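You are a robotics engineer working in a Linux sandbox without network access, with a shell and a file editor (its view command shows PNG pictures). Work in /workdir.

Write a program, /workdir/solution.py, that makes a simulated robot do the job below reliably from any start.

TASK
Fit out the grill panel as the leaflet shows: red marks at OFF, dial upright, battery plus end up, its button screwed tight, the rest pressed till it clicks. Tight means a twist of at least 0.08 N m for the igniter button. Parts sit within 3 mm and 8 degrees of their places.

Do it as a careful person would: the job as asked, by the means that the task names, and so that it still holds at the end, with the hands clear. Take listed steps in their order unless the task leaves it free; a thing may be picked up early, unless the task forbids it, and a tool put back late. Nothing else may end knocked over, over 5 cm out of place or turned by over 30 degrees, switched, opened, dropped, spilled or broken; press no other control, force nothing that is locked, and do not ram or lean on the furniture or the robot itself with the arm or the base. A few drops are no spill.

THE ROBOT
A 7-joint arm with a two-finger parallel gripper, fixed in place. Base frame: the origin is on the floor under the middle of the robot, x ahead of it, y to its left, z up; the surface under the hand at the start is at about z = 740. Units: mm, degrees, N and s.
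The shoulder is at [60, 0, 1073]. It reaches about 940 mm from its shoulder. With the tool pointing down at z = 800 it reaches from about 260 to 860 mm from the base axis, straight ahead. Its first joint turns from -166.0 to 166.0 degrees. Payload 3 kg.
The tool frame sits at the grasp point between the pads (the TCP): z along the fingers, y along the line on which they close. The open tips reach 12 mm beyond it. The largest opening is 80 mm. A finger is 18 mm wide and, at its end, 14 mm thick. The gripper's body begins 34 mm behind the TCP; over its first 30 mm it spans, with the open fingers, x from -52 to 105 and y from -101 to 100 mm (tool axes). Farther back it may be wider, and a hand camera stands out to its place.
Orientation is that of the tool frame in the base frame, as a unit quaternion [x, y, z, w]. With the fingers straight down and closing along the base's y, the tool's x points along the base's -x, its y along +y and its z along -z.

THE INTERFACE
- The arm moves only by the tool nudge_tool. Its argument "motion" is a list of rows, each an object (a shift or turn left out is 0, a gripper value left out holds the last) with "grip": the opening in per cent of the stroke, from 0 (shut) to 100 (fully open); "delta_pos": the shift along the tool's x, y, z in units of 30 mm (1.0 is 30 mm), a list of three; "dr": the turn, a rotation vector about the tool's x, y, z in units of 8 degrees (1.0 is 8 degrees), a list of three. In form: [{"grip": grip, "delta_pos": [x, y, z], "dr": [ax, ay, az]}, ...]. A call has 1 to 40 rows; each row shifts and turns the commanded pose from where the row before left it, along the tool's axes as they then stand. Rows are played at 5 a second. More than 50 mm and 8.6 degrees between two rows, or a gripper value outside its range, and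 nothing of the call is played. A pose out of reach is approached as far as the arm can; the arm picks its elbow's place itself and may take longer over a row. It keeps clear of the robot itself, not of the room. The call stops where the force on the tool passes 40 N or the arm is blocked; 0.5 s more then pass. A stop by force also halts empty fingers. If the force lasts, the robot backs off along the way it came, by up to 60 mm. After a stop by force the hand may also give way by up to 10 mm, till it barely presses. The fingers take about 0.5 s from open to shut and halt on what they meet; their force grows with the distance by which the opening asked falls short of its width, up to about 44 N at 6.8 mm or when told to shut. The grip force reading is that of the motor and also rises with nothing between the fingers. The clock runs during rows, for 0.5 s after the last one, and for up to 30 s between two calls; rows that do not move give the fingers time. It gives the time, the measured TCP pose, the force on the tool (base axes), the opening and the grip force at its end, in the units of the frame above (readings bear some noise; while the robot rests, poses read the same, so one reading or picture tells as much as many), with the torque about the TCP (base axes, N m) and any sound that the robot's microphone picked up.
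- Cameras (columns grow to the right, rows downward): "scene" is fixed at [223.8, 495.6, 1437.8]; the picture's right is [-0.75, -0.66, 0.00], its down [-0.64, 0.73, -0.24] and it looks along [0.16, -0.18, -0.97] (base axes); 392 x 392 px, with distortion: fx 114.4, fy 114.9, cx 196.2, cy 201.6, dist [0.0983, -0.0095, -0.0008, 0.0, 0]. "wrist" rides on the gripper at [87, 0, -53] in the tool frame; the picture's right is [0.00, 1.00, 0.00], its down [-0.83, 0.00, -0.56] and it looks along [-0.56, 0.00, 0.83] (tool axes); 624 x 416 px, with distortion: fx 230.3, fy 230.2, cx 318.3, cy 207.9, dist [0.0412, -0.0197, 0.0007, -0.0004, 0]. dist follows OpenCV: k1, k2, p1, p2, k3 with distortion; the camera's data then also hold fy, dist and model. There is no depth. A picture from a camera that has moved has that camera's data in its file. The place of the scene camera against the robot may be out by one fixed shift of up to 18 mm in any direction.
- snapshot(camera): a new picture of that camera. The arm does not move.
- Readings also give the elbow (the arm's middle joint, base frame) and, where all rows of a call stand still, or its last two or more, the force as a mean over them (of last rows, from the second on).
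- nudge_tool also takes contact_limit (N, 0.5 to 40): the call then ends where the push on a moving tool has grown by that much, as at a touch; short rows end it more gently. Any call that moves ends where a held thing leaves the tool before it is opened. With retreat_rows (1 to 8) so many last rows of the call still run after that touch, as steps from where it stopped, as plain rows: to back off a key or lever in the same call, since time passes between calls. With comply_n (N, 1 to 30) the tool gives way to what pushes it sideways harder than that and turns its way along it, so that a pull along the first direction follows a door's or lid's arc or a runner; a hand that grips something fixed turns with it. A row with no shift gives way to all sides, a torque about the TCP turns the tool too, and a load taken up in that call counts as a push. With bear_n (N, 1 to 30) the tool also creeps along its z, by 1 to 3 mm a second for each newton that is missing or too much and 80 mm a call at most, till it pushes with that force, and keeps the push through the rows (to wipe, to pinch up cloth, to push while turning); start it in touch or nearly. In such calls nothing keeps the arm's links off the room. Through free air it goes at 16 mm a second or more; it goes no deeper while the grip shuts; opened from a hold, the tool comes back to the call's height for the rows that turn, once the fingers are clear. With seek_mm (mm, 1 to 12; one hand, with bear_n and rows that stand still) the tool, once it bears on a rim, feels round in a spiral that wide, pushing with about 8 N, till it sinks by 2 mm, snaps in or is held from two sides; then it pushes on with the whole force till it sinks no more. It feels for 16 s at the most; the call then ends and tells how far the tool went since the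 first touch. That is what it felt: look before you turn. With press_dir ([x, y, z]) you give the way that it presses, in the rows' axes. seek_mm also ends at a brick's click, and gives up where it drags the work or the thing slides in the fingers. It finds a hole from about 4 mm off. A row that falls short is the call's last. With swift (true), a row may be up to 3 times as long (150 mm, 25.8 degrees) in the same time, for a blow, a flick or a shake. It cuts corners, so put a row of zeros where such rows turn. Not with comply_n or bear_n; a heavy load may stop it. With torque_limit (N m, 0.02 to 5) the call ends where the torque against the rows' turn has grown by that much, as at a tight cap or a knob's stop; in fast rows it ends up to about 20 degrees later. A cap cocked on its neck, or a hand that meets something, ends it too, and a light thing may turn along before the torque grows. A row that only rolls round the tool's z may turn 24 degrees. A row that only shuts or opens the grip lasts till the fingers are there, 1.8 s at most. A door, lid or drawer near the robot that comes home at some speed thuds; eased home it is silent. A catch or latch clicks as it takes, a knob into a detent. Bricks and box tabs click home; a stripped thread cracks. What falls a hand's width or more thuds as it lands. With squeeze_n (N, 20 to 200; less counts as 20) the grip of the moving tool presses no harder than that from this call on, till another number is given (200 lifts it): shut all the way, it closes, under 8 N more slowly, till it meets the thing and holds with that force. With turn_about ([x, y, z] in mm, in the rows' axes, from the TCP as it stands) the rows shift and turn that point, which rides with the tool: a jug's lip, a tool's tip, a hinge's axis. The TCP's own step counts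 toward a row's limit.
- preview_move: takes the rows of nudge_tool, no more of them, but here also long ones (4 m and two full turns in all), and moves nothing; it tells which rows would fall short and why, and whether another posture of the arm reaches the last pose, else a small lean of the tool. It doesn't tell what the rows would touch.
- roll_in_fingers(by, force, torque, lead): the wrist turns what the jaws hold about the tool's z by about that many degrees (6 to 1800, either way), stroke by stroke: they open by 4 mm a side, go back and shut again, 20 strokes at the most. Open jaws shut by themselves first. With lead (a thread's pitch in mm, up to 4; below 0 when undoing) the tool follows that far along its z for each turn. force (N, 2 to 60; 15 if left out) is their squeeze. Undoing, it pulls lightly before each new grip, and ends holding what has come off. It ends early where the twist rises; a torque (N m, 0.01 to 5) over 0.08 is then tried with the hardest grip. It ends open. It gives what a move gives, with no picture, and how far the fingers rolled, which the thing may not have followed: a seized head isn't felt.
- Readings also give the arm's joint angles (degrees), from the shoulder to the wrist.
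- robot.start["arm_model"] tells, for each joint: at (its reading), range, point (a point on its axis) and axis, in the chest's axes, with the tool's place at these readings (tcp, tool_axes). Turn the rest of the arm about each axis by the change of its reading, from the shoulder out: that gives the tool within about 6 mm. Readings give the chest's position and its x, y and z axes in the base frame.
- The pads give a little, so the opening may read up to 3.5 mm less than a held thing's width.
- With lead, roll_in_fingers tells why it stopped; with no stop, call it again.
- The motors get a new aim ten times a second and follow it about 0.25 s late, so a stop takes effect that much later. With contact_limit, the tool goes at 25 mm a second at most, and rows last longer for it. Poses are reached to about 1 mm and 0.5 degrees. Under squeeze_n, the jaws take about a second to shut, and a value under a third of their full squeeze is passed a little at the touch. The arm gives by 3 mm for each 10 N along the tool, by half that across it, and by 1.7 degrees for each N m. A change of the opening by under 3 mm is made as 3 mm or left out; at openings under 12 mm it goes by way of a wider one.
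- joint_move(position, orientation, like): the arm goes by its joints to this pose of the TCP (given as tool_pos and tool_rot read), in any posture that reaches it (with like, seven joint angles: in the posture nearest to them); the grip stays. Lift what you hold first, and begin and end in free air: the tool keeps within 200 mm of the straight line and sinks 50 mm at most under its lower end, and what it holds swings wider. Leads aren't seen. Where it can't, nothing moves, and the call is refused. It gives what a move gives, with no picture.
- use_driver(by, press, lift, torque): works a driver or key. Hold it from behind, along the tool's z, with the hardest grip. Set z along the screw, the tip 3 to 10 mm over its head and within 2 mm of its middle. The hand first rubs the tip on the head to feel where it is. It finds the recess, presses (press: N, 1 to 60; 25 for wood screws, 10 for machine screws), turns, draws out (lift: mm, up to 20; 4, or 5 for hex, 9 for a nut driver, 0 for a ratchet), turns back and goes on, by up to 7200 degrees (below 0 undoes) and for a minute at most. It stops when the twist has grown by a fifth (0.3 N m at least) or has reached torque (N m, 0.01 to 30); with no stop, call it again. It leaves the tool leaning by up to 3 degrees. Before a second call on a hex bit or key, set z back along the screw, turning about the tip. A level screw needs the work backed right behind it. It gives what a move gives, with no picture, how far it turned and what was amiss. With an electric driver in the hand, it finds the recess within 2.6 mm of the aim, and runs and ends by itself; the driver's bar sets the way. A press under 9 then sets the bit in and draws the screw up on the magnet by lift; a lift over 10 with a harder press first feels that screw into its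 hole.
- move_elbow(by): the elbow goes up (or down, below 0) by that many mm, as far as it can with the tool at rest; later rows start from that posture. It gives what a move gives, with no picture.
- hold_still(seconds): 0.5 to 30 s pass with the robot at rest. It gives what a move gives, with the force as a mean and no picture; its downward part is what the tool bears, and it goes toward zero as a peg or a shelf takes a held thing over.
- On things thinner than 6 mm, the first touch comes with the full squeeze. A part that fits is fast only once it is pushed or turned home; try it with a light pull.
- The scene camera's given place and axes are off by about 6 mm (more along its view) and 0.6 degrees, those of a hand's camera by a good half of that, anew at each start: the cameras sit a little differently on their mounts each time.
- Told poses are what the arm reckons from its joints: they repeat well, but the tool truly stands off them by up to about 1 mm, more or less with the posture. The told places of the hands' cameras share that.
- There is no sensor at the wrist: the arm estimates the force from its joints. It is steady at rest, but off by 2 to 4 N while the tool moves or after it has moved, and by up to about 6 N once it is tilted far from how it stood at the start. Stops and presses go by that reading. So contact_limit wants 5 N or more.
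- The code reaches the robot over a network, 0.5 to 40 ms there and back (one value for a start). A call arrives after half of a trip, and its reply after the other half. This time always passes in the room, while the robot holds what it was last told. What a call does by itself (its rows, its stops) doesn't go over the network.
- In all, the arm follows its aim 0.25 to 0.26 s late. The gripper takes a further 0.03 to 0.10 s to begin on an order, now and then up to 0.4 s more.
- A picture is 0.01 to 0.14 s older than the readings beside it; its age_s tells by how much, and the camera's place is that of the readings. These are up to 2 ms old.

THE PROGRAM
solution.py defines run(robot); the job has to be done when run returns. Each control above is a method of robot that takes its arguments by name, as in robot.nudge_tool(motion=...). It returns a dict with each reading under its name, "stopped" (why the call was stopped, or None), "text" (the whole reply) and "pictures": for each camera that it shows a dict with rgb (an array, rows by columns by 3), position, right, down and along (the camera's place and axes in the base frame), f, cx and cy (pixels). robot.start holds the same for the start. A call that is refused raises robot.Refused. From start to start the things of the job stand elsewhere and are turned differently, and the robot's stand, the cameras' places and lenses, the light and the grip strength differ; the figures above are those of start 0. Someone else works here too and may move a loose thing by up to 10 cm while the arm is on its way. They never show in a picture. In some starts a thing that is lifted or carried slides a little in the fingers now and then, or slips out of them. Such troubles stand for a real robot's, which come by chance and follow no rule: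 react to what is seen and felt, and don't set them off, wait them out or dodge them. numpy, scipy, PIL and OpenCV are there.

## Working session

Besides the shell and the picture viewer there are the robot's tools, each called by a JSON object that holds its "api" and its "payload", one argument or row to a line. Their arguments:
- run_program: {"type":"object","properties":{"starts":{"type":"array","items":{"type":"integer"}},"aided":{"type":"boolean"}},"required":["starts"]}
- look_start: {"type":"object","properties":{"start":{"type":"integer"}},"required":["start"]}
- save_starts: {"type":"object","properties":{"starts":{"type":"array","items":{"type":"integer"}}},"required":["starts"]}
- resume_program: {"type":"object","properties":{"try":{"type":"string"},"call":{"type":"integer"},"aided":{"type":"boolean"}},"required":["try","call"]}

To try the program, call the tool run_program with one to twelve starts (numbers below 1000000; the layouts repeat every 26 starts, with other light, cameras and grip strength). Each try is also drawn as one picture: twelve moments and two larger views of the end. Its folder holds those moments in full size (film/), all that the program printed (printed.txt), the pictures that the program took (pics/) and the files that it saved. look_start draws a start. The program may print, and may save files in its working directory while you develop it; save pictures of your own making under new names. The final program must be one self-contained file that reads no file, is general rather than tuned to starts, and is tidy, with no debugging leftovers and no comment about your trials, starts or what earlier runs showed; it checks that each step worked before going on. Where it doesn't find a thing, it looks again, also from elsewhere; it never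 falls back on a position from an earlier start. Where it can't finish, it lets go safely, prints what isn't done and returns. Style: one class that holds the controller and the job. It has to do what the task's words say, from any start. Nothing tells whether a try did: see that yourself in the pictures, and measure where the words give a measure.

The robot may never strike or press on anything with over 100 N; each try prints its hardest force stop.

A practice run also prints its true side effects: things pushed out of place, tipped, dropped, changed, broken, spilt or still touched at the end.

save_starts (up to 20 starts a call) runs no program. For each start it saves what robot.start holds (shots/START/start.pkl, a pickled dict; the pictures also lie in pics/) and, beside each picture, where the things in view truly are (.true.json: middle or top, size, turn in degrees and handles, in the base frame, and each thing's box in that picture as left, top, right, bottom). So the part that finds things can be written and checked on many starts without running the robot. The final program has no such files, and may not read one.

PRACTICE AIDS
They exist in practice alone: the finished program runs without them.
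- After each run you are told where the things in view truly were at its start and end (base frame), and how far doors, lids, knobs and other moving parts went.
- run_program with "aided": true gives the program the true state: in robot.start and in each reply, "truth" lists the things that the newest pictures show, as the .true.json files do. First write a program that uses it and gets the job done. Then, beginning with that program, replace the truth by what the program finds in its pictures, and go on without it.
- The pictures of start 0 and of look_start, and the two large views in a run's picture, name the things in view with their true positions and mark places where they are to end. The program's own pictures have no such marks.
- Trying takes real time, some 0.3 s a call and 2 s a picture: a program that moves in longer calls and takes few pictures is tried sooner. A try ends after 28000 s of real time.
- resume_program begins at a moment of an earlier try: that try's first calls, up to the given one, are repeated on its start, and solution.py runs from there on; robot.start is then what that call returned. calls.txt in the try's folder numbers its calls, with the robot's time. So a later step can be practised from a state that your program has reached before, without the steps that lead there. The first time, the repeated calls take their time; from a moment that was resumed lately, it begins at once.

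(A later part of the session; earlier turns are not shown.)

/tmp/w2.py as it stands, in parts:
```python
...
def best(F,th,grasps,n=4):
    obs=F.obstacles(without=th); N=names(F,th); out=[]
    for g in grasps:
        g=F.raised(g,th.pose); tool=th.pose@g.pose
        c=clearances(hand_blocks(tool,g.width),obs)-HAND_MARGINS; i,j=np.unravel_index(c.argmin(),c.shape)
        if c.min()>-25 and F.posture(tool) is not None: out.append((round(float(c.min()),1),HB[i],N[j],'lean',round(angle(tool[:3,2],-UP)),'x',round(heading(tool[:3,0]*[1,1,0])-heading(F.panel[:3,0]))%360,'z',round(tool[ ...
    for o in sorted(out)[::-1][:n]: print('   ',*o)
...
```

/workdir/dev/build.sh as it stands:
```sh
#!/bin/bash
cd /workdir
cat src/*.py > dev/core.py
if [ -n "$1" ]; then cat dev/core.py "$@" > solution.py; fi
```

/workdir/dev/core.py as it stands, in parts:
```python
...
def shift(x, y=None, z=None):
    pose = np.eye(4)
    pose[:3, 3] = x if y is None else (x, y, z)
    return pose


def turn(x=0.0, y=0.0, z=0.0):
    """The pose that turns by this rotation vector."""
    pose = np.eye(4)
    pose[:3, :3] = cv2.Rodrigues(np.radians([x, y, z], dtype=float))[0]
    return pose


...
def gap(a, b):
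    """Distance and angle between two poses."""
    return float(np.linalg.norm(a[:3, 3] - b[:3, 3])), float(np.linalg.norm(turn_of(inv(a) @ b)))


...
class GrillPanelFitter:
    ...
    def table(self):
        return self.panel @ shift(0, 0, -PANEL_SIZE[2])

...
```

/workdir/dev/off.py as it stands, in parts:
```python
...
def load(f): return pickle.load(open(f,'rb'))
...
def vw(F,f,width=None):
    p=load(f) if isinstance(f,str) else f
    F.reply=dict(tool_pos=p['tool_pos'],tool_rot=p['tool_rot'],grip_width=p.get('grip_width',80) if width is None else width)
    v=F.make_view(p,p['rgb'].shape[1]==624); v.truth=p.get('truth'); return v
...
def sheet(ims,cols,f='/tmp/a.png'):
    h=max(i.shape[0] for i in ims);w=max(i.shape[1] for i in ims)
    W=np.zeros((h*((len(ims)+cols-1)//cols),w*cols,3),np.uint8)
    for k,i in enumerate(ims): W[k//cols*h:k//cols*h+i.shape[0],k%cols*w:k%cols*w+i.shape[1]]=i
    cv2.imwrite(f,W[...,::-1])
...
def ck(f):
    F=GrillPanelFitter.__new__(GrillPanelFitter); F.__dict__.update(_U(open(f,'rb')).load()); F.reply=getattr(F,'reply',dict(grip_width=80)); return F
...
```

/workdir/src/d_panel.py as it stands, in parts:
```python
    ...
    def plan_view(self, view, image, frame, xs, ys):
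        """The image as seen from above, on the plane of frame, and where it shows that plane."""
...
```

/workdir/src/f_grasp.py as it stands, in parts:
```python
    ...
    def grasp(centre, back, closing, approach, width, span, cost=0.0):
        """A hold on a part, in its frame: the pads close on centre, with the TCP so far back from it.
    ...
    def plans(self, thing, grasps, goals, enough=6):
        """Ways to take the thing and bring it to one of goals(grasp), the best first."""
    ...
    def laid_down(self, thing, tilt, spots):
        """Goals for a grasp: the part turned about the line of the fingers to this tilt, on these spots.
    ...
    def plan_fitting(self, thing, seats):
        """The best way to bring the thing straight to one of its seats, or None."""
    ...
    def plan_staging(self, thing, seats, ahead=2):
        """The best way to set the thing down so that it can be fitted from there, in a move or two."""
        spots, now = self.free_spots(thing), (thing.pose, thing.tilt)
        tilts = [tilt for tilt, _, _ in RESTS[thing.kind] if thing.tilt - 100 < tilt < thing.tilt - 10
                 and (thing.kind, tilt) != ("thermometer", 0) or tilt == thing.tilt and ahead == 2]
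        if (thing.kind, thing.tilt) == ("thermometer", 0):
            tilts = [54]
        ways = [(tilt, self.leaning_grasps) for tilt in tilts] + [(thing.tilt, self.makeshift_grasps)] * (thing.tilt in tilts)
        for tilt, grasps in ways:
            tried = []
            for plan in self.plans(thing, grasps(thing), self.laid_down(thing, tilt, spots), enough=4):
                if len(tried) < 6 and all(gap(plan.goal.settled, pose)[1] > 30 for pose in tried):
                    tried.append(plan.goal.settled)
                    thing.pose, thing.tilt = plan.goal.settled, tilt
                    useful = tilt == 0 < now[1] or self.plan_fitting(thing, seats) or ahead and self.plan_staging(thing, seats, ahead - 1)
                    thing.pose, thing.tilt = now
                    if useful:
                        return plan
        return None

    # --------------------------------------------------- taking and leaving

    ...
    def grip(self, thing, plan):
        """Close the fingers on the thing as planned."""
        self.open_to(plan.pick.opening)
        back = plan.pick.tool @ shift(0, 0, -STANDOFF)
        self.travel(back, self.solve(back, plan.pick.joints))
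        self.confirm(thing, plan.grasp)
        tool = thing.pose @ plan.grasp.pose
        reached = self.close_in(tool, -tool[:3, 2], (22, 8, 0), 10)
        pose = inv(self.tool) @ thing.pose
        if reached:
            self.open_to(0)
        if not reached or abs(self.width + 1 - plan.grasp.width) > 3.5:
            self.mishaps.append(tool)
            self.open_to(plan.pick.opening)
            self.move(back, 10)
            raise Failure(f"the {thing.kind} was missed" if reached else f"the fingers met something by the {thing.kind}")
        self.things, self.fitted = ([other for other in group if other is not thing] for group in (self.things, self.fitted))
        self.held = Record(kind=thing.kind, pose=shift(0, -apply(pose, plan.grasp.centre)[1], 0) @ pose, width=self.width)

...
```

```bash
cd /workdir; echo "-- 28"; sed -n '/=== housing/,/=== button/p' runs/034_start28/log.txt | grep -v "bear\|confirm\|panel" | cut -c1-130 | head -40; echo "-- 29";  grep -A14 "housing slipped" runs/034_start29/log.txt | grep -v confirm | cut -c1-130; for s in 86 96 61; do grep -i "stopped" runs/034_start$s/calls.log | grep -i "force\b.*40\|40 N" | grep -v contact_limit | sed 's/| joint angles.*chest axes: [^|]*//; s/ft_torque: [^|]*|//; s/tool_rot: [^|]*|//' | cut -c1-330; done; grep -h "skim\|dragged\|tips" runs/034_*/log.txt
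```

```text
-- 28
=== housing done t=886 call=427
  found battery tilt 0 r=818 pic102 [err [-0.3 -0.4 -2.1] yaw -0.0 tilt 0]
  plan c=0.6 lean 0->0 open 36/36 to seat (2s)
  plan c=0.6 lean 8->8 open 36/36 to 0 (9s)
  picked w=13.3 [err [-0.4 -0.9 -2. ] yaw 0.3 tilt 0]
  !! the battery slipped in the fingers (pic103 call 442)
  found battery tilt 90 r=708 pic107 [err [-0.6 -0.4 -1.7] yaw 0.4 tilt 90]
  plan c=0.7 lean 0->0 open 36/36 to 90 (4s)
  picked w=12.9 [err [-0.7 -0.3 -1.7] yaw -0.2 tilt 90]
  lowered False off [-0.7 -0.   0. ] F=[-0.5, -0.8, 1.7]
  found battery tilt 90 r=500 pic110 [err [-0.8 -0.3 -1.2] yaw -0.4 tilt 90]
  plan c=3.4 lean 27->59 open 36/36 to 0 (1s)
  picked w=12.9 [err [-1.  -0.1 -1. ] yaw 0.4 tilt 90]
  !! the battery slipped in the fingers (pic111 call 479)
  found battery tilt 90 r=505 pic115 [err [-0.7  0.3 -1.2] yaw 0.4 tilt 90]
  plan c=3.4 lean 27->59 open 36/36 to 0 (1s)
  picked w=12.9 [err [-0.6  0.6 -1. ] yaw 0.1 tilt 90]
  !! the battery slipped in the fingers (pic116 call 500)
  found battery tilt 90 r=487 pic120 [err [-0.3 -0.1 -1.2] yaw -0.3 tilt 90]
  plan c=3.6 lean 30->60 open 36/36 to 0 (1s)
  picked w=12.9 [err [-0.3  0.8 -1. ] yaw -0.1 tilt 90]
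  lowered False off [-0.1  0.  -0.3] F=[0.3, 3.5, 3.1]
  found battery tilt 0 r=544 pic123 [err [-0.1 -0.1 -1.6] yaw -0.1 tilt 0]
  plan c=0.6 lean 0->0 open 36/36 to seat (2s)
  picked w=12.9 [err [-0.2  0.3 -1.6] yaw 0.1 tilt 0]
  held pic125 [0.68, 0.72, 0.47, 0.46, 0.39, 0.72] [-0.9  1.  -0.1] [-0.1  0.8  2.2] [err [-1.   0.5 -2.3] yaw 0.1 tilt 1]
  lowered True off [-0.4 -0.2  0. ] F=[-5.2, -1.5, 0.5]
  into True h=0.0
  check pic126 0.90 high 1.0 skew 0.0 seat[err [ 0.3 -0.3 -1.6] yaw 0.1 tilt 0]
=== battery done t=1115 call=547
  found button tilt 0 r=563 pic128 [err [-0.9 -0.5 -2.3] yaw -0.2 tilt 0]
  plan c=0.7 lean 0->0 open 51/51 to seat (2s)
  picked w=26.9 [err [-1.3 -0.4 -2.2] yaw -0.0 tilt 0]
  held pic130 [0.94, 0.95, 0.97, 0.13, 0.14, 0.99] [ 0.1 -0.2 -0.2] [ 0.1  0.1 -0. ] [err [-0.5  0.7 -1.7] yaw -0.2 tilt 0]
  lowered False off [-0.3  0.1  0.4] F=[-0.4, -0.4, 2.7]
  into True h=0.4
  rolled 1079.0 z=-2.6
  rolled 2.0 z=0.2
  check pic131 0.87 high -0.2 skew 0.0 seat[err [ 0.3 -0.3 -1.9] yaw 0.1 tilt 0]
=== button done t=1238 call=575
-- 29
  !! the housing slipped in the fingers (pic65 call 316)
  found housing tilt 83 r=474 pic69 [err [ 1.4  0.  -0.1] yaw 5.5 tilt 89]
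  plan c=4.4 lean 27->52 open 54/54 to 0 (2s)
  !! the housing was missed (pic70 call 336)
  found housing tilt 83 r=474 pic72 [err [ 0.7  0.9 -0.2] yaw 7.0 tilt 89]
  plan c=5.6 lean 42->34 open 54/54 to 0 (2s)
  !! the housing was missed (pic73 call 353)
  found housing tilt 83 r=473 pic75 [err [ 0.5 -0.3 -0. ] yaw 7.5 tilt 89]
  plan c=6.4 lean 21->54 open 54/54 to 0 (1s)
  !! the housing was missed (pic76 call 370)
  found housing tilt 83 r=474 pic78 [err [ 0.5  0.3 -0.3] yaw 7.4 tilt 89]
  plan c=8.4 lean 24->51 open 54/54 to 0 (1s)
264 nudge_tool {'motion': 8, 'bear_n': 30} time: 520.1 | tool_pos: [424.8, 531.8, 810.8] |  force: [-1.0, -1.3, 0.1] | mean force: [-5.26, -4.09, 23.94] |  grip_width: 49.0 | grip_force: 24.8 | stops so far: 1, the hardest at 40 N | stopped in row 8: the force on the tool passed its limit at 40 N (the readings are from after the
392 roll_in_fingers {'by': 1440, 'force': 20, 'torque': 0.2, 'lead': 2.0} time: 826.6 | tool_pos: [639.0, 312.0, 820.7] |  force: [0.0, -1.0, 0.8] | mean force: [0.0, -0.98, 0.7] |  grip_width: 43.2 | grip_force: 0.1 | stops so far: 1, the hardest at 40 N | fingers rolled: 1071.0 | strokes: 8 | stopped: the twist at the wrist ro
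398 roll_in_fingers {'by': 90, 'force': 20, 'torque': 0.2, 'lead': 2.0} time: 846.9 | tool_pos: [639.7, 312.3, 819.5] |  force: [0.1, -0.7, 0.0] | mean force: [0.19, -0.67, -0.05] |  grip_width: 42.6 | grip_force: 0.2 | stops so far: 1, the hardest at 40 N | fingers rolled: 2.0 | strokes: 2 | stopped: the twist at the wrist rose
237 nudge_tool {'motion': 6, 'bear_n': 12, 'seek_mm': 3} time: 499.1 | tool_pos: [603.8, 215.7, 821.6] |  force: [-0.5, -1.7, 1.4] | mean force: [-0.24, -1.31, 9.2] |  grip_width: 48.4 | grip_force: 35.6 | stops so far: 1, the hardest at 40 N | stopped in row 6: it sank and bears again, or is held from two sides; the commanded p
348 roll_in_fingers {'by': 1440, 'force': 20, 'torque': 0.2, 'lead': 2.0} time: 762.1 | tool_pos: [602.2, -89.9, 819.1] |  force: [-0.2, 0.0, 1.2] | mean force: [0.12, -0.31, 1.28] |  grip_width: 42.4 | grip_force: 0.1 | stops so far: 1, the hardest at 40 N | fingers rolled: 1073.0 | strokes: 8 | stopped: the twist at the wrist 
353 roll_in_fingers {'by': 90, 'force': 20, 'torque': 0.2, 'lead': 2.0} time: 780.1 | tool_pos: [602.1, -89.5, 818.9] |  force: [0.2, -1.0, 1.5] | mean force: [0.07, -0.84, 1.25] |  grip_width: 42.8 | grip_force: 0.0 | stops so far: 1, the hardest at 40 N | fingers rolled: 2.0 | strokes: 2 | stopped: the twist at the wrist rose 
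214 nudge_tool {'motion': 6, 'bear_n': 12, 'seek_mm': 3} time: 423.7 | tool_pos: [490.5, 412.6, 827.7] |  force: [-2.4, 0.7, -1.0] | mean force: [-3.67, -1.34, 5.27] |  grip_width: 37.1 | grip_force: 33.1 | stops so far: 1, the hardest at 40 N | stopped in row 6: it sank and bears again, or is held from two sides; the commanded 
313 nudge_tool {'motion': 6, 'bear_n': 12, 'seek_mm': 3} time: 607.7 | tool_pos: [539.6, 362.8, 814.6] |  force: [-2.5, 2.5, 0.6] | mean force: [-2.74, 0.99, 4.16] |  grip_width: 19.4 | grip_force: 33.6 | stops so far: 1, the hardest at 40 N | stopped in row 6: it sank and bears again, or is held from two sides; the commanded po
364 roll_in_fingers {'by': 1440, 'force': 20, 'torque': 0.2, 'lead': 2.0} time: 767.4 | tool_pos: [539.1, 362.6, 819.3] |  force: [-0.8, 0.6, -2.4] | mean force: [-1.05, 0.41, -2.43] |  grip_width: 42.5 | grip_force: 0.1 | stops so far: 1, the hardest at 40 N | fingers rolled: 1076.0 | strokes: 8 | stopped: the twist at the wris
369 roll_in_fingers {'by': 90, 'force': 20, 'torque': 0.2, 'lead': 2.0} time: 785.2 | tool_pos: [539.5, 362.6, 819.3] |  force: [-1.2, 1.6, -2.8] | mean force: [-1.12, 1.53, -2.71] |  grip_width: 42.5 | grip_force: 0.0 | stops so far: 1, the hardest at 40 N | fingers rolled: 1.0 | strokes: 2 | stopped: the twist at the wrist ros
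  dragged bezel moved [-84. -26.  51.]
  dragged thermometer moved [ 30. -12.  70.]
  dragged thermometer moved [27. -9. 69.]
  tips: top high by -0.5
  dragged red rocker moved [-76. -18.  46.]
  dragged red rocker moved [-77. -21.  39.]
  tips: top high by 0.1
  skim failed [115.  81.] [  35.   21.   -3.  139.  135.    8. -144.] 
  tips: top high by -0.1
  dragged thermometer moved [-34.  15.  71.]
  tips: top high by -0.4
```

```bash
cd /workdir && for c in 333 334 350 351 367 368; do awk -v c=$c '$1==c' runs/034_start29/calls.log | grep -o "^[0-9]* [a-z_]*\|grip_width: [0-9.]*" | tr '\n' ' '; done; echo; grep -A3 "pic78" runs/034_start29/log.txt | cut -c1-120; for s in 28 29 36 37 38 61 86 96; do grep -H -B3 "dragged" runs/034_start$s/log.txt | grep "found\|dragged" | cut -c15-90; done; awk '$1>=477 && $1<=479 || $1>=498 && $1<=500 || $1==441 || $1==442' runs/034_start28/calls.log | sed 's/| joint angles.*chest axes: [^|]*//; s/ft_torque: [^|]*|//; s/tool_rot: [^|]*|//' | cut -c1-230
```

```text
333 nudge_tool grip_width: 54.1 334 nudge_tool grip_width: 29.1 350 nudge_tool grip_width: 54.1 351 nudge_tool grip_width: 29.2 367 nudge_tool grip_width: 53.2 368 nudge_tool grip_width: 29.1 
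  found housing tilt 83 r=474 pic78 [err [ 0.5  0.3 -0.3] yaw 7.4 tilt 89]
  plan c=8.4 lean 24->51 open 54/54 to 0 (1s)
  confirm 0.58 moved [-0.4 -1.  -0.3]
  picked w=21.9 [err [ 0.1 -0.7 -0.6] yaw 6.8 tilt 89]
28/log.txt-  found bezel tilt 0 r=811 pic23 [err [-0.5 -0.4 -0.6] yaw 0.2 ti
28/log.txt:  dragged bezel moved [-84. -26.  51.]
28/log.txt-  found thermometer tilt 90 r=556 pic79 [err [-1.1  0.4 -2. ] yaw
28/log.txt:  dragged thermometer moved [ 30. -12.  70.]
29/log.txt-  found thermometer tilt 90 r=551 pic54 [err [-1.2  0.3 -0.3] yaw
29/log.txt:  dragged thermometer moved [27. -9. 69.]
29/log.txt-  found red rocker tilt 81 r=524 pic96 [err [0.8 0.7 0.4] yaw 0.0
29/log.txt:  dragged red rocker moved [-76. -18.  46.]
29/log.txt-  found red rocker tilt 81 r=522 pic100 [err [ 0.9 -0.1  0.5] yaw
29/log.txt:  dragged red rocker moved [-77. -21.  39.]
96/log.txt-  found thermometer tilt 90 r=697 pic43 [err [ 0.4  0.6 -0.7] yaw
96/log.txt:  dragged thermometer moved [-34.  15.  71.]
441 nudge_tool {'motion': 5} time: 930.5 | tool_pos: [814.5, 313.9, 840.3] |  force: [0.7, -1.1, 0.6] |  grip_width: 13.3 | grip_force: 41.7 
442 nudge_tool {'motion': 27} time: 934.8 | tool_pos: [628.7, 355.2, 856.3] |  force: [1.3, -0.2, 1.9] | mean force: [1.32, -0.25, 2.0] |  grip_width: 0.0 | grip_force: 31.9 
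477 nudge_tool {'motion': 3, 'contact_limit': 10} time: 996.0 | tool_pos: [332.8, 401.3, 755.3] |  force: [-0.5, -1.1, 0.9] |  grip_width: 35.9 | grip_force: 0.1 
478 nudge_tool {'motion': 1} time: 997.0 | tool_pos: [332.8, 401.4, 755.3] |  force: [-0.4, -1.1, 0.9] | mean force: [-0.42, -1.08, 0.97] |  grip_width: 12.9 | grip_force: 41.9 
479 nudge_tool {'motion': 5} time: 999.7 | tool_pos: [332.7, 401.3, 790.1] |  force: [1.2, 0.3, -0.6] | mean force: [1.17, 0.25, -0.54] |  grip_width: 0.0 | grip_force: 32.9 
498 nudge_tool {'motion': 1} time: 1030.0 | tool_pos: [351.0, 396.6, 754.6] |  force: [0.1, -1.5, 0.6] | mean force: [0.12, -1.53, 0.75] |  grip_width: 12.9 | grip_force: 42.2 
499 nudge_tool {'motion': 5} time: 1031.5 | tool_pos: [350.7, 396.5, 789.9] |  force: [-0.3, -0.7, -0.3] |  grip_width: 12.9 | grip_force: 41.7 
500 nudge_tool {'motion': 20} time: 1034.7 | tool_pos: [314.2, 426.0, 802.0] |  force: [-1.4, -0.5, 0.6] | mean force: [-1.36, -0.39, 0.48] |  grip_width: 0.0 | grip_force: 32.5 
```

```bash
cd /workdir && for s in 28 29 37 61; do echo "-- $s"; tac runs/034_start$s/log.txt | sed -n '/=== thermometer/,/=== knob/p' | tac | grep -v "bear\|panel \|=== knob\|into\|<<" | cut -c1-125; done | head -75
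```

```text
-- 28
  found thermometer tilt 0 r=551 pic69 [err [-0.5  0.1 -1.6] yaw 0.3 tilt 0]
  plan c=1.2 lean 0->0 open 72/72 to seat (1s)
  !! the thermometer is no longer where it was (pic70 call 267)
  found thermometer tilt 180 r=512 pic74 [err [-0.8  0.2 -1.9] yaw -175.2 tilt 180]
  plan c=2.0 lean 21->33 open 72/72 to seat (2s)
  plan c=3.5 lean 32->54 open 72/72 to 90 (14s)
  !! the thermometer is no longer where it was (pic75 call 279)
  found thermometer tilt 180 r=511 pic77 [err [-1.   0.2 -2. ] yaw -163.0 tilt 180]
  plan c=2.0 lean 21->33 open 72/72 to seat (2s)
  plan c=3.5 lean 32->54 open 72/72 to 90 (19s)
  confirm 0.68 moved [0. 0. 0.]
  picked w=48.8 [err [-1.   0.2 -2. ] yaw -163.0 tilt 180]
  lowered False off [-0.   0.   1.7] F=[0.8, 0.1, 2.9]
  found thermometer tilt 90 r=556 pic79 [err [-1.1  0.4 -2. ] yaw 0.1 tilt 90]
  lowered False off [-0.1 -0.3  0.2] F=[-0.1, 0.0, 2.4]
  dragged thermometer moved [ 30. -12.  70.]
  found thermometer tilt 54 r=570 pic81 [err [-1.2 -0.8 -1. ] yaw -0.2 tilt 54]
  plan c=3.3 lean 42->12 open 72/58 to seat (1s)
  plan c=0.4 lean 3->3 open 72/72 to 54 (3s)
  confirm 0.73 moved [ 0.2 -0.4 -0. ]
  picked w=48.8 [err [-1.  -1.2 -1. ] yaw -0.6 tilt 54]
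  lowered False off [0.3 0.1 0.8] F=[-0.2, -0.4, 0.6]
  found thermometer tilt 54 r=555 pic84 [err [-0.9 -0.1 -0.9] yaw 0.1 tilt 54]
  plan c=5.3 lean 51->3 open 72/58 to seat (0s)
  confirm 0.86 moved [0.4 1.1 0.1]
  picked w=48.4 [err [-0.4  1.  -0.7] yaw 0.1 tilt 54]
  held pic86 [0.88, 0.88, 0.16, 0.1, 0.12, 0.89] [-0.3 -0.2 -0. ] [ 0.5  0.1 -1. ] [err [-0.6  0.3 -1.1] yaw 0.2 tilt 1]
  lowered False off [-1.1 -0.7 17.3] F=[-0.6, -1.0, -3.9]
  check pic87 0.77 high 0.9 skew -0.9 seat[err [-0.7 -0.1 -2.7] yaw 1.1 tilt 1]
=== thermometer done t=762 call=357
-- 29
  found thermometer tilt 0 r=731 pic43 [err [-0.1 -0.1  0.2] yaw 0.2 tilt 0]
  plan c=1.3 lean 0->0 open 72/72 to seat (2s)
  confirm 0.85 moved [-0.3  0.7 -0.3]
  picked w=48.6 [err [-0.5  0.6 -0.1] yaw 0.1 tilt 0]
  !! the thermometer slipped in the fingers (pic44 call 201)
  found thermometer tilt 180 r=751 pic48 [err [ 1.4 -0.1 -0.1] yaw -20.2 tilt 180]
  plan c=3.5 lean 42->12 open 72/58 to seat (1s)
  plan c=1.8 lean 22->22 open 72/72 to 180 (30s)
  confirm 0.57 moved [-1.2  0.5 -0.1]
  picked w=48.6 [err [ 0.2  0.4 -0.2] yaw -22.4 tilt 180]
  lowered False off [-0.6 -0.  -0.2] F=[0.7, -2.1, 0.4]
  found thermometer tilt 180 r=543 pic51 
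  plan c=5.4 lean 57->33 open 72/58 to seat (0s)
  plan c=3.8 lean 47->39 open 72/72 to 90 (14s)
  confirm 0.67 moved [ 0.2  0.5 -0.1]
  picked w=48.6 
  lowered False off [ 0.4 -0.1  0.6] F=[-2.2, 1.9, 0.3]
  found thermometer tilt 90 r=551 pic54 [err [-1.2  0.3 -0.3] yaw -2.1 tilt 90]
  lowered False off [-0.   0.4  0.1] F=[-0.1, -0.2, -0.5]
  dragged thermometer moved [27. -9. 69.]
  found thermometer tilt 54 r=553 pic56 [err [0.4 0.1 1. ] yaw 0.1 tilt 54]
  plan c=1.9 lean 21->33 open 72/72 to seat (2s)
  confirm 0.95 moved [-0.5 -0.7 -0.1]
  picked w=48.5 [err [-0.1 -0.7  0.8] yaw 0.2 tilt 54]
  held pic58 [0.81, 0.82, 0.82, 0.36, 0.26, 0.82] [ 0.8 -0.4  0.7] [-0.4 -0.4 -0.8] [err [ 0.8 -0.8  0.6] yaw 0.5 tilt 1]
  lowered False off [ 0.2 -0.1 13.1] F=[-0.3, 0.9, -0.8]
  check pic61 0.60 high 8.6 skew 0.8 seat[err [-0.7 -1.4 -7.9] yaw -0.8 tilt 2]
  lowered False off [ 0.2 -0.2 -0.9] F=[0.4, -0.1, 1.4]
  tips: top high by -0.5
  check pic62 0.80 high -0.3 skew 0.9 seat[err [-0.7 -0.4  0.1] yaw -0.8 tilt 1]
=== thermometer done t=644 call=301
-- 37
  found thermometer tilt 0 r=355 pic43 [err [-0.4 -0.4  0.5] yaw 0.1 tilt 0]
  plan c=1.3 lean 0->0 open 72/72 to seat (3s)
  !! the thermometer is no longer where it was (pic44 call 195)
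  found thermometer tilt 54 r=385 pic48 [err [-0.9 -0.4  1.4] yaw 0.4 tilt 54]
  plan c=4.6 lean 57->3 open 72/58 to seat (2s)
  confirm 0.84 moved [ 1.1  0.2 -0.3]
  picked w=48.7 [err [ 0.2 -0.2  1.2] yaw 0.7 tilt 54]
  held pic50 [0.89, 0.9, 0.22, 0.15, 0.13, 0.9] [-0.3 -0.1  0.1] [-0.2 -0.  -0.1] [err [-0.6 -0.7  1. ] yaw 0.1 tilt 1]
  lowered False off [ 0.8 -0.2 12.1] F=[-0.3, 1.0, -1.6]
  check pic53 0.82 high 3.9 skew -4.1 seat[err [-0.4 -1.5 -3.1] yaw 4.1 tilt 2]
  lowered False off [ 0.2  0.2 -1. ] F=[-1.3, -0.5, -0.4]
```

```bash
cd /workdir && python3 - <<'E'
def sub(f,a,b):
    s=open('src/'+f).read(); assert s.count(a)==1,(f,a,s.count(a)); open('src/'+f,'w').write(s.replace(a,b))
sub('f_grasp.py','''        if not reached or abs(self.width + 1 - plan.grasp.width) > 3.5:
''','''        widest = plan.grasp.span if thing.tilt % 180 else plan.grasp.width
        if not reached or not plan.grasp.width - 4.5 < self.width < widest + 2.5:
''')
s=open('src/f_grasp.py').read()
a=s.index('        for tilt, grasps in ways:'); b=s.index('    # --------------------------------------------------- taking')
s=s[:a]+'''        righting = None
        for tilt, grasps in ways:
            tried = []
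            for plan in self.plans(thing, grasps(thing), self.laid_down(thing, tilt, spots), enough=4):
                if len(tried) < 6 and all(gap(plan.goal.settled, pose)[1] > 30 for pose in tried):
                    tried.append(plan.goal.settled)
                    thing.pose, thing.tilt = plan.goal.settled, tilt
                    useful = tilt == 0 < now[1] or self.plan_fitting(thing, seats) or ahead and self.plan_staging(thing, seats, ahead - 1)
                    thing.pose, thing.tilt = now
                    if useful:
                        return plan
                    righting = righting or (plan if tilt < thing.tilt else None)
        return righting if ahead == 2 else None

'''+s[b:]
open('src/f_grasp.py','w').write(s)
E
dev/build.sh dev/dbg.py dev/trace.py; cat > /tmp/d.py <<'E'
exec(open('/workdir/dev/off.py').read())
ims=[]
for r in ['034_start28','034_start29','034_start36','034_start37','034_start38','034_start61','034_start86','034_start96','033_start93','033_start51','031_start57','031_start68']:
    p=load(f'/workdir/runs/{r}/v002.pkl'); G=ck(f'/workdir/runs/{r}/step0.ck'); best=None
    frame=G.table@shift(5,165,0)@turn(x=54)
    for n in range(1,12):
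        v=vw(G,f'/workdir/runs/{r}/v{n:03d}.pkl'); im,seen=G.plan_view(v,v.rgb,frame,np.arange(-213,213,1.05),np.arange(332,0,-1.05))
        if best is None or seen.mean()>best[0]+.05: best=(seen.mean(),im*seen[...,None])
    ims.append(best[1].clip(0,255).astype(np.uint8))
sheet(ims,4)
E
OMP_NUM_THREADS=1 python3 /tmp/d.py
```

```text
(no output)
```

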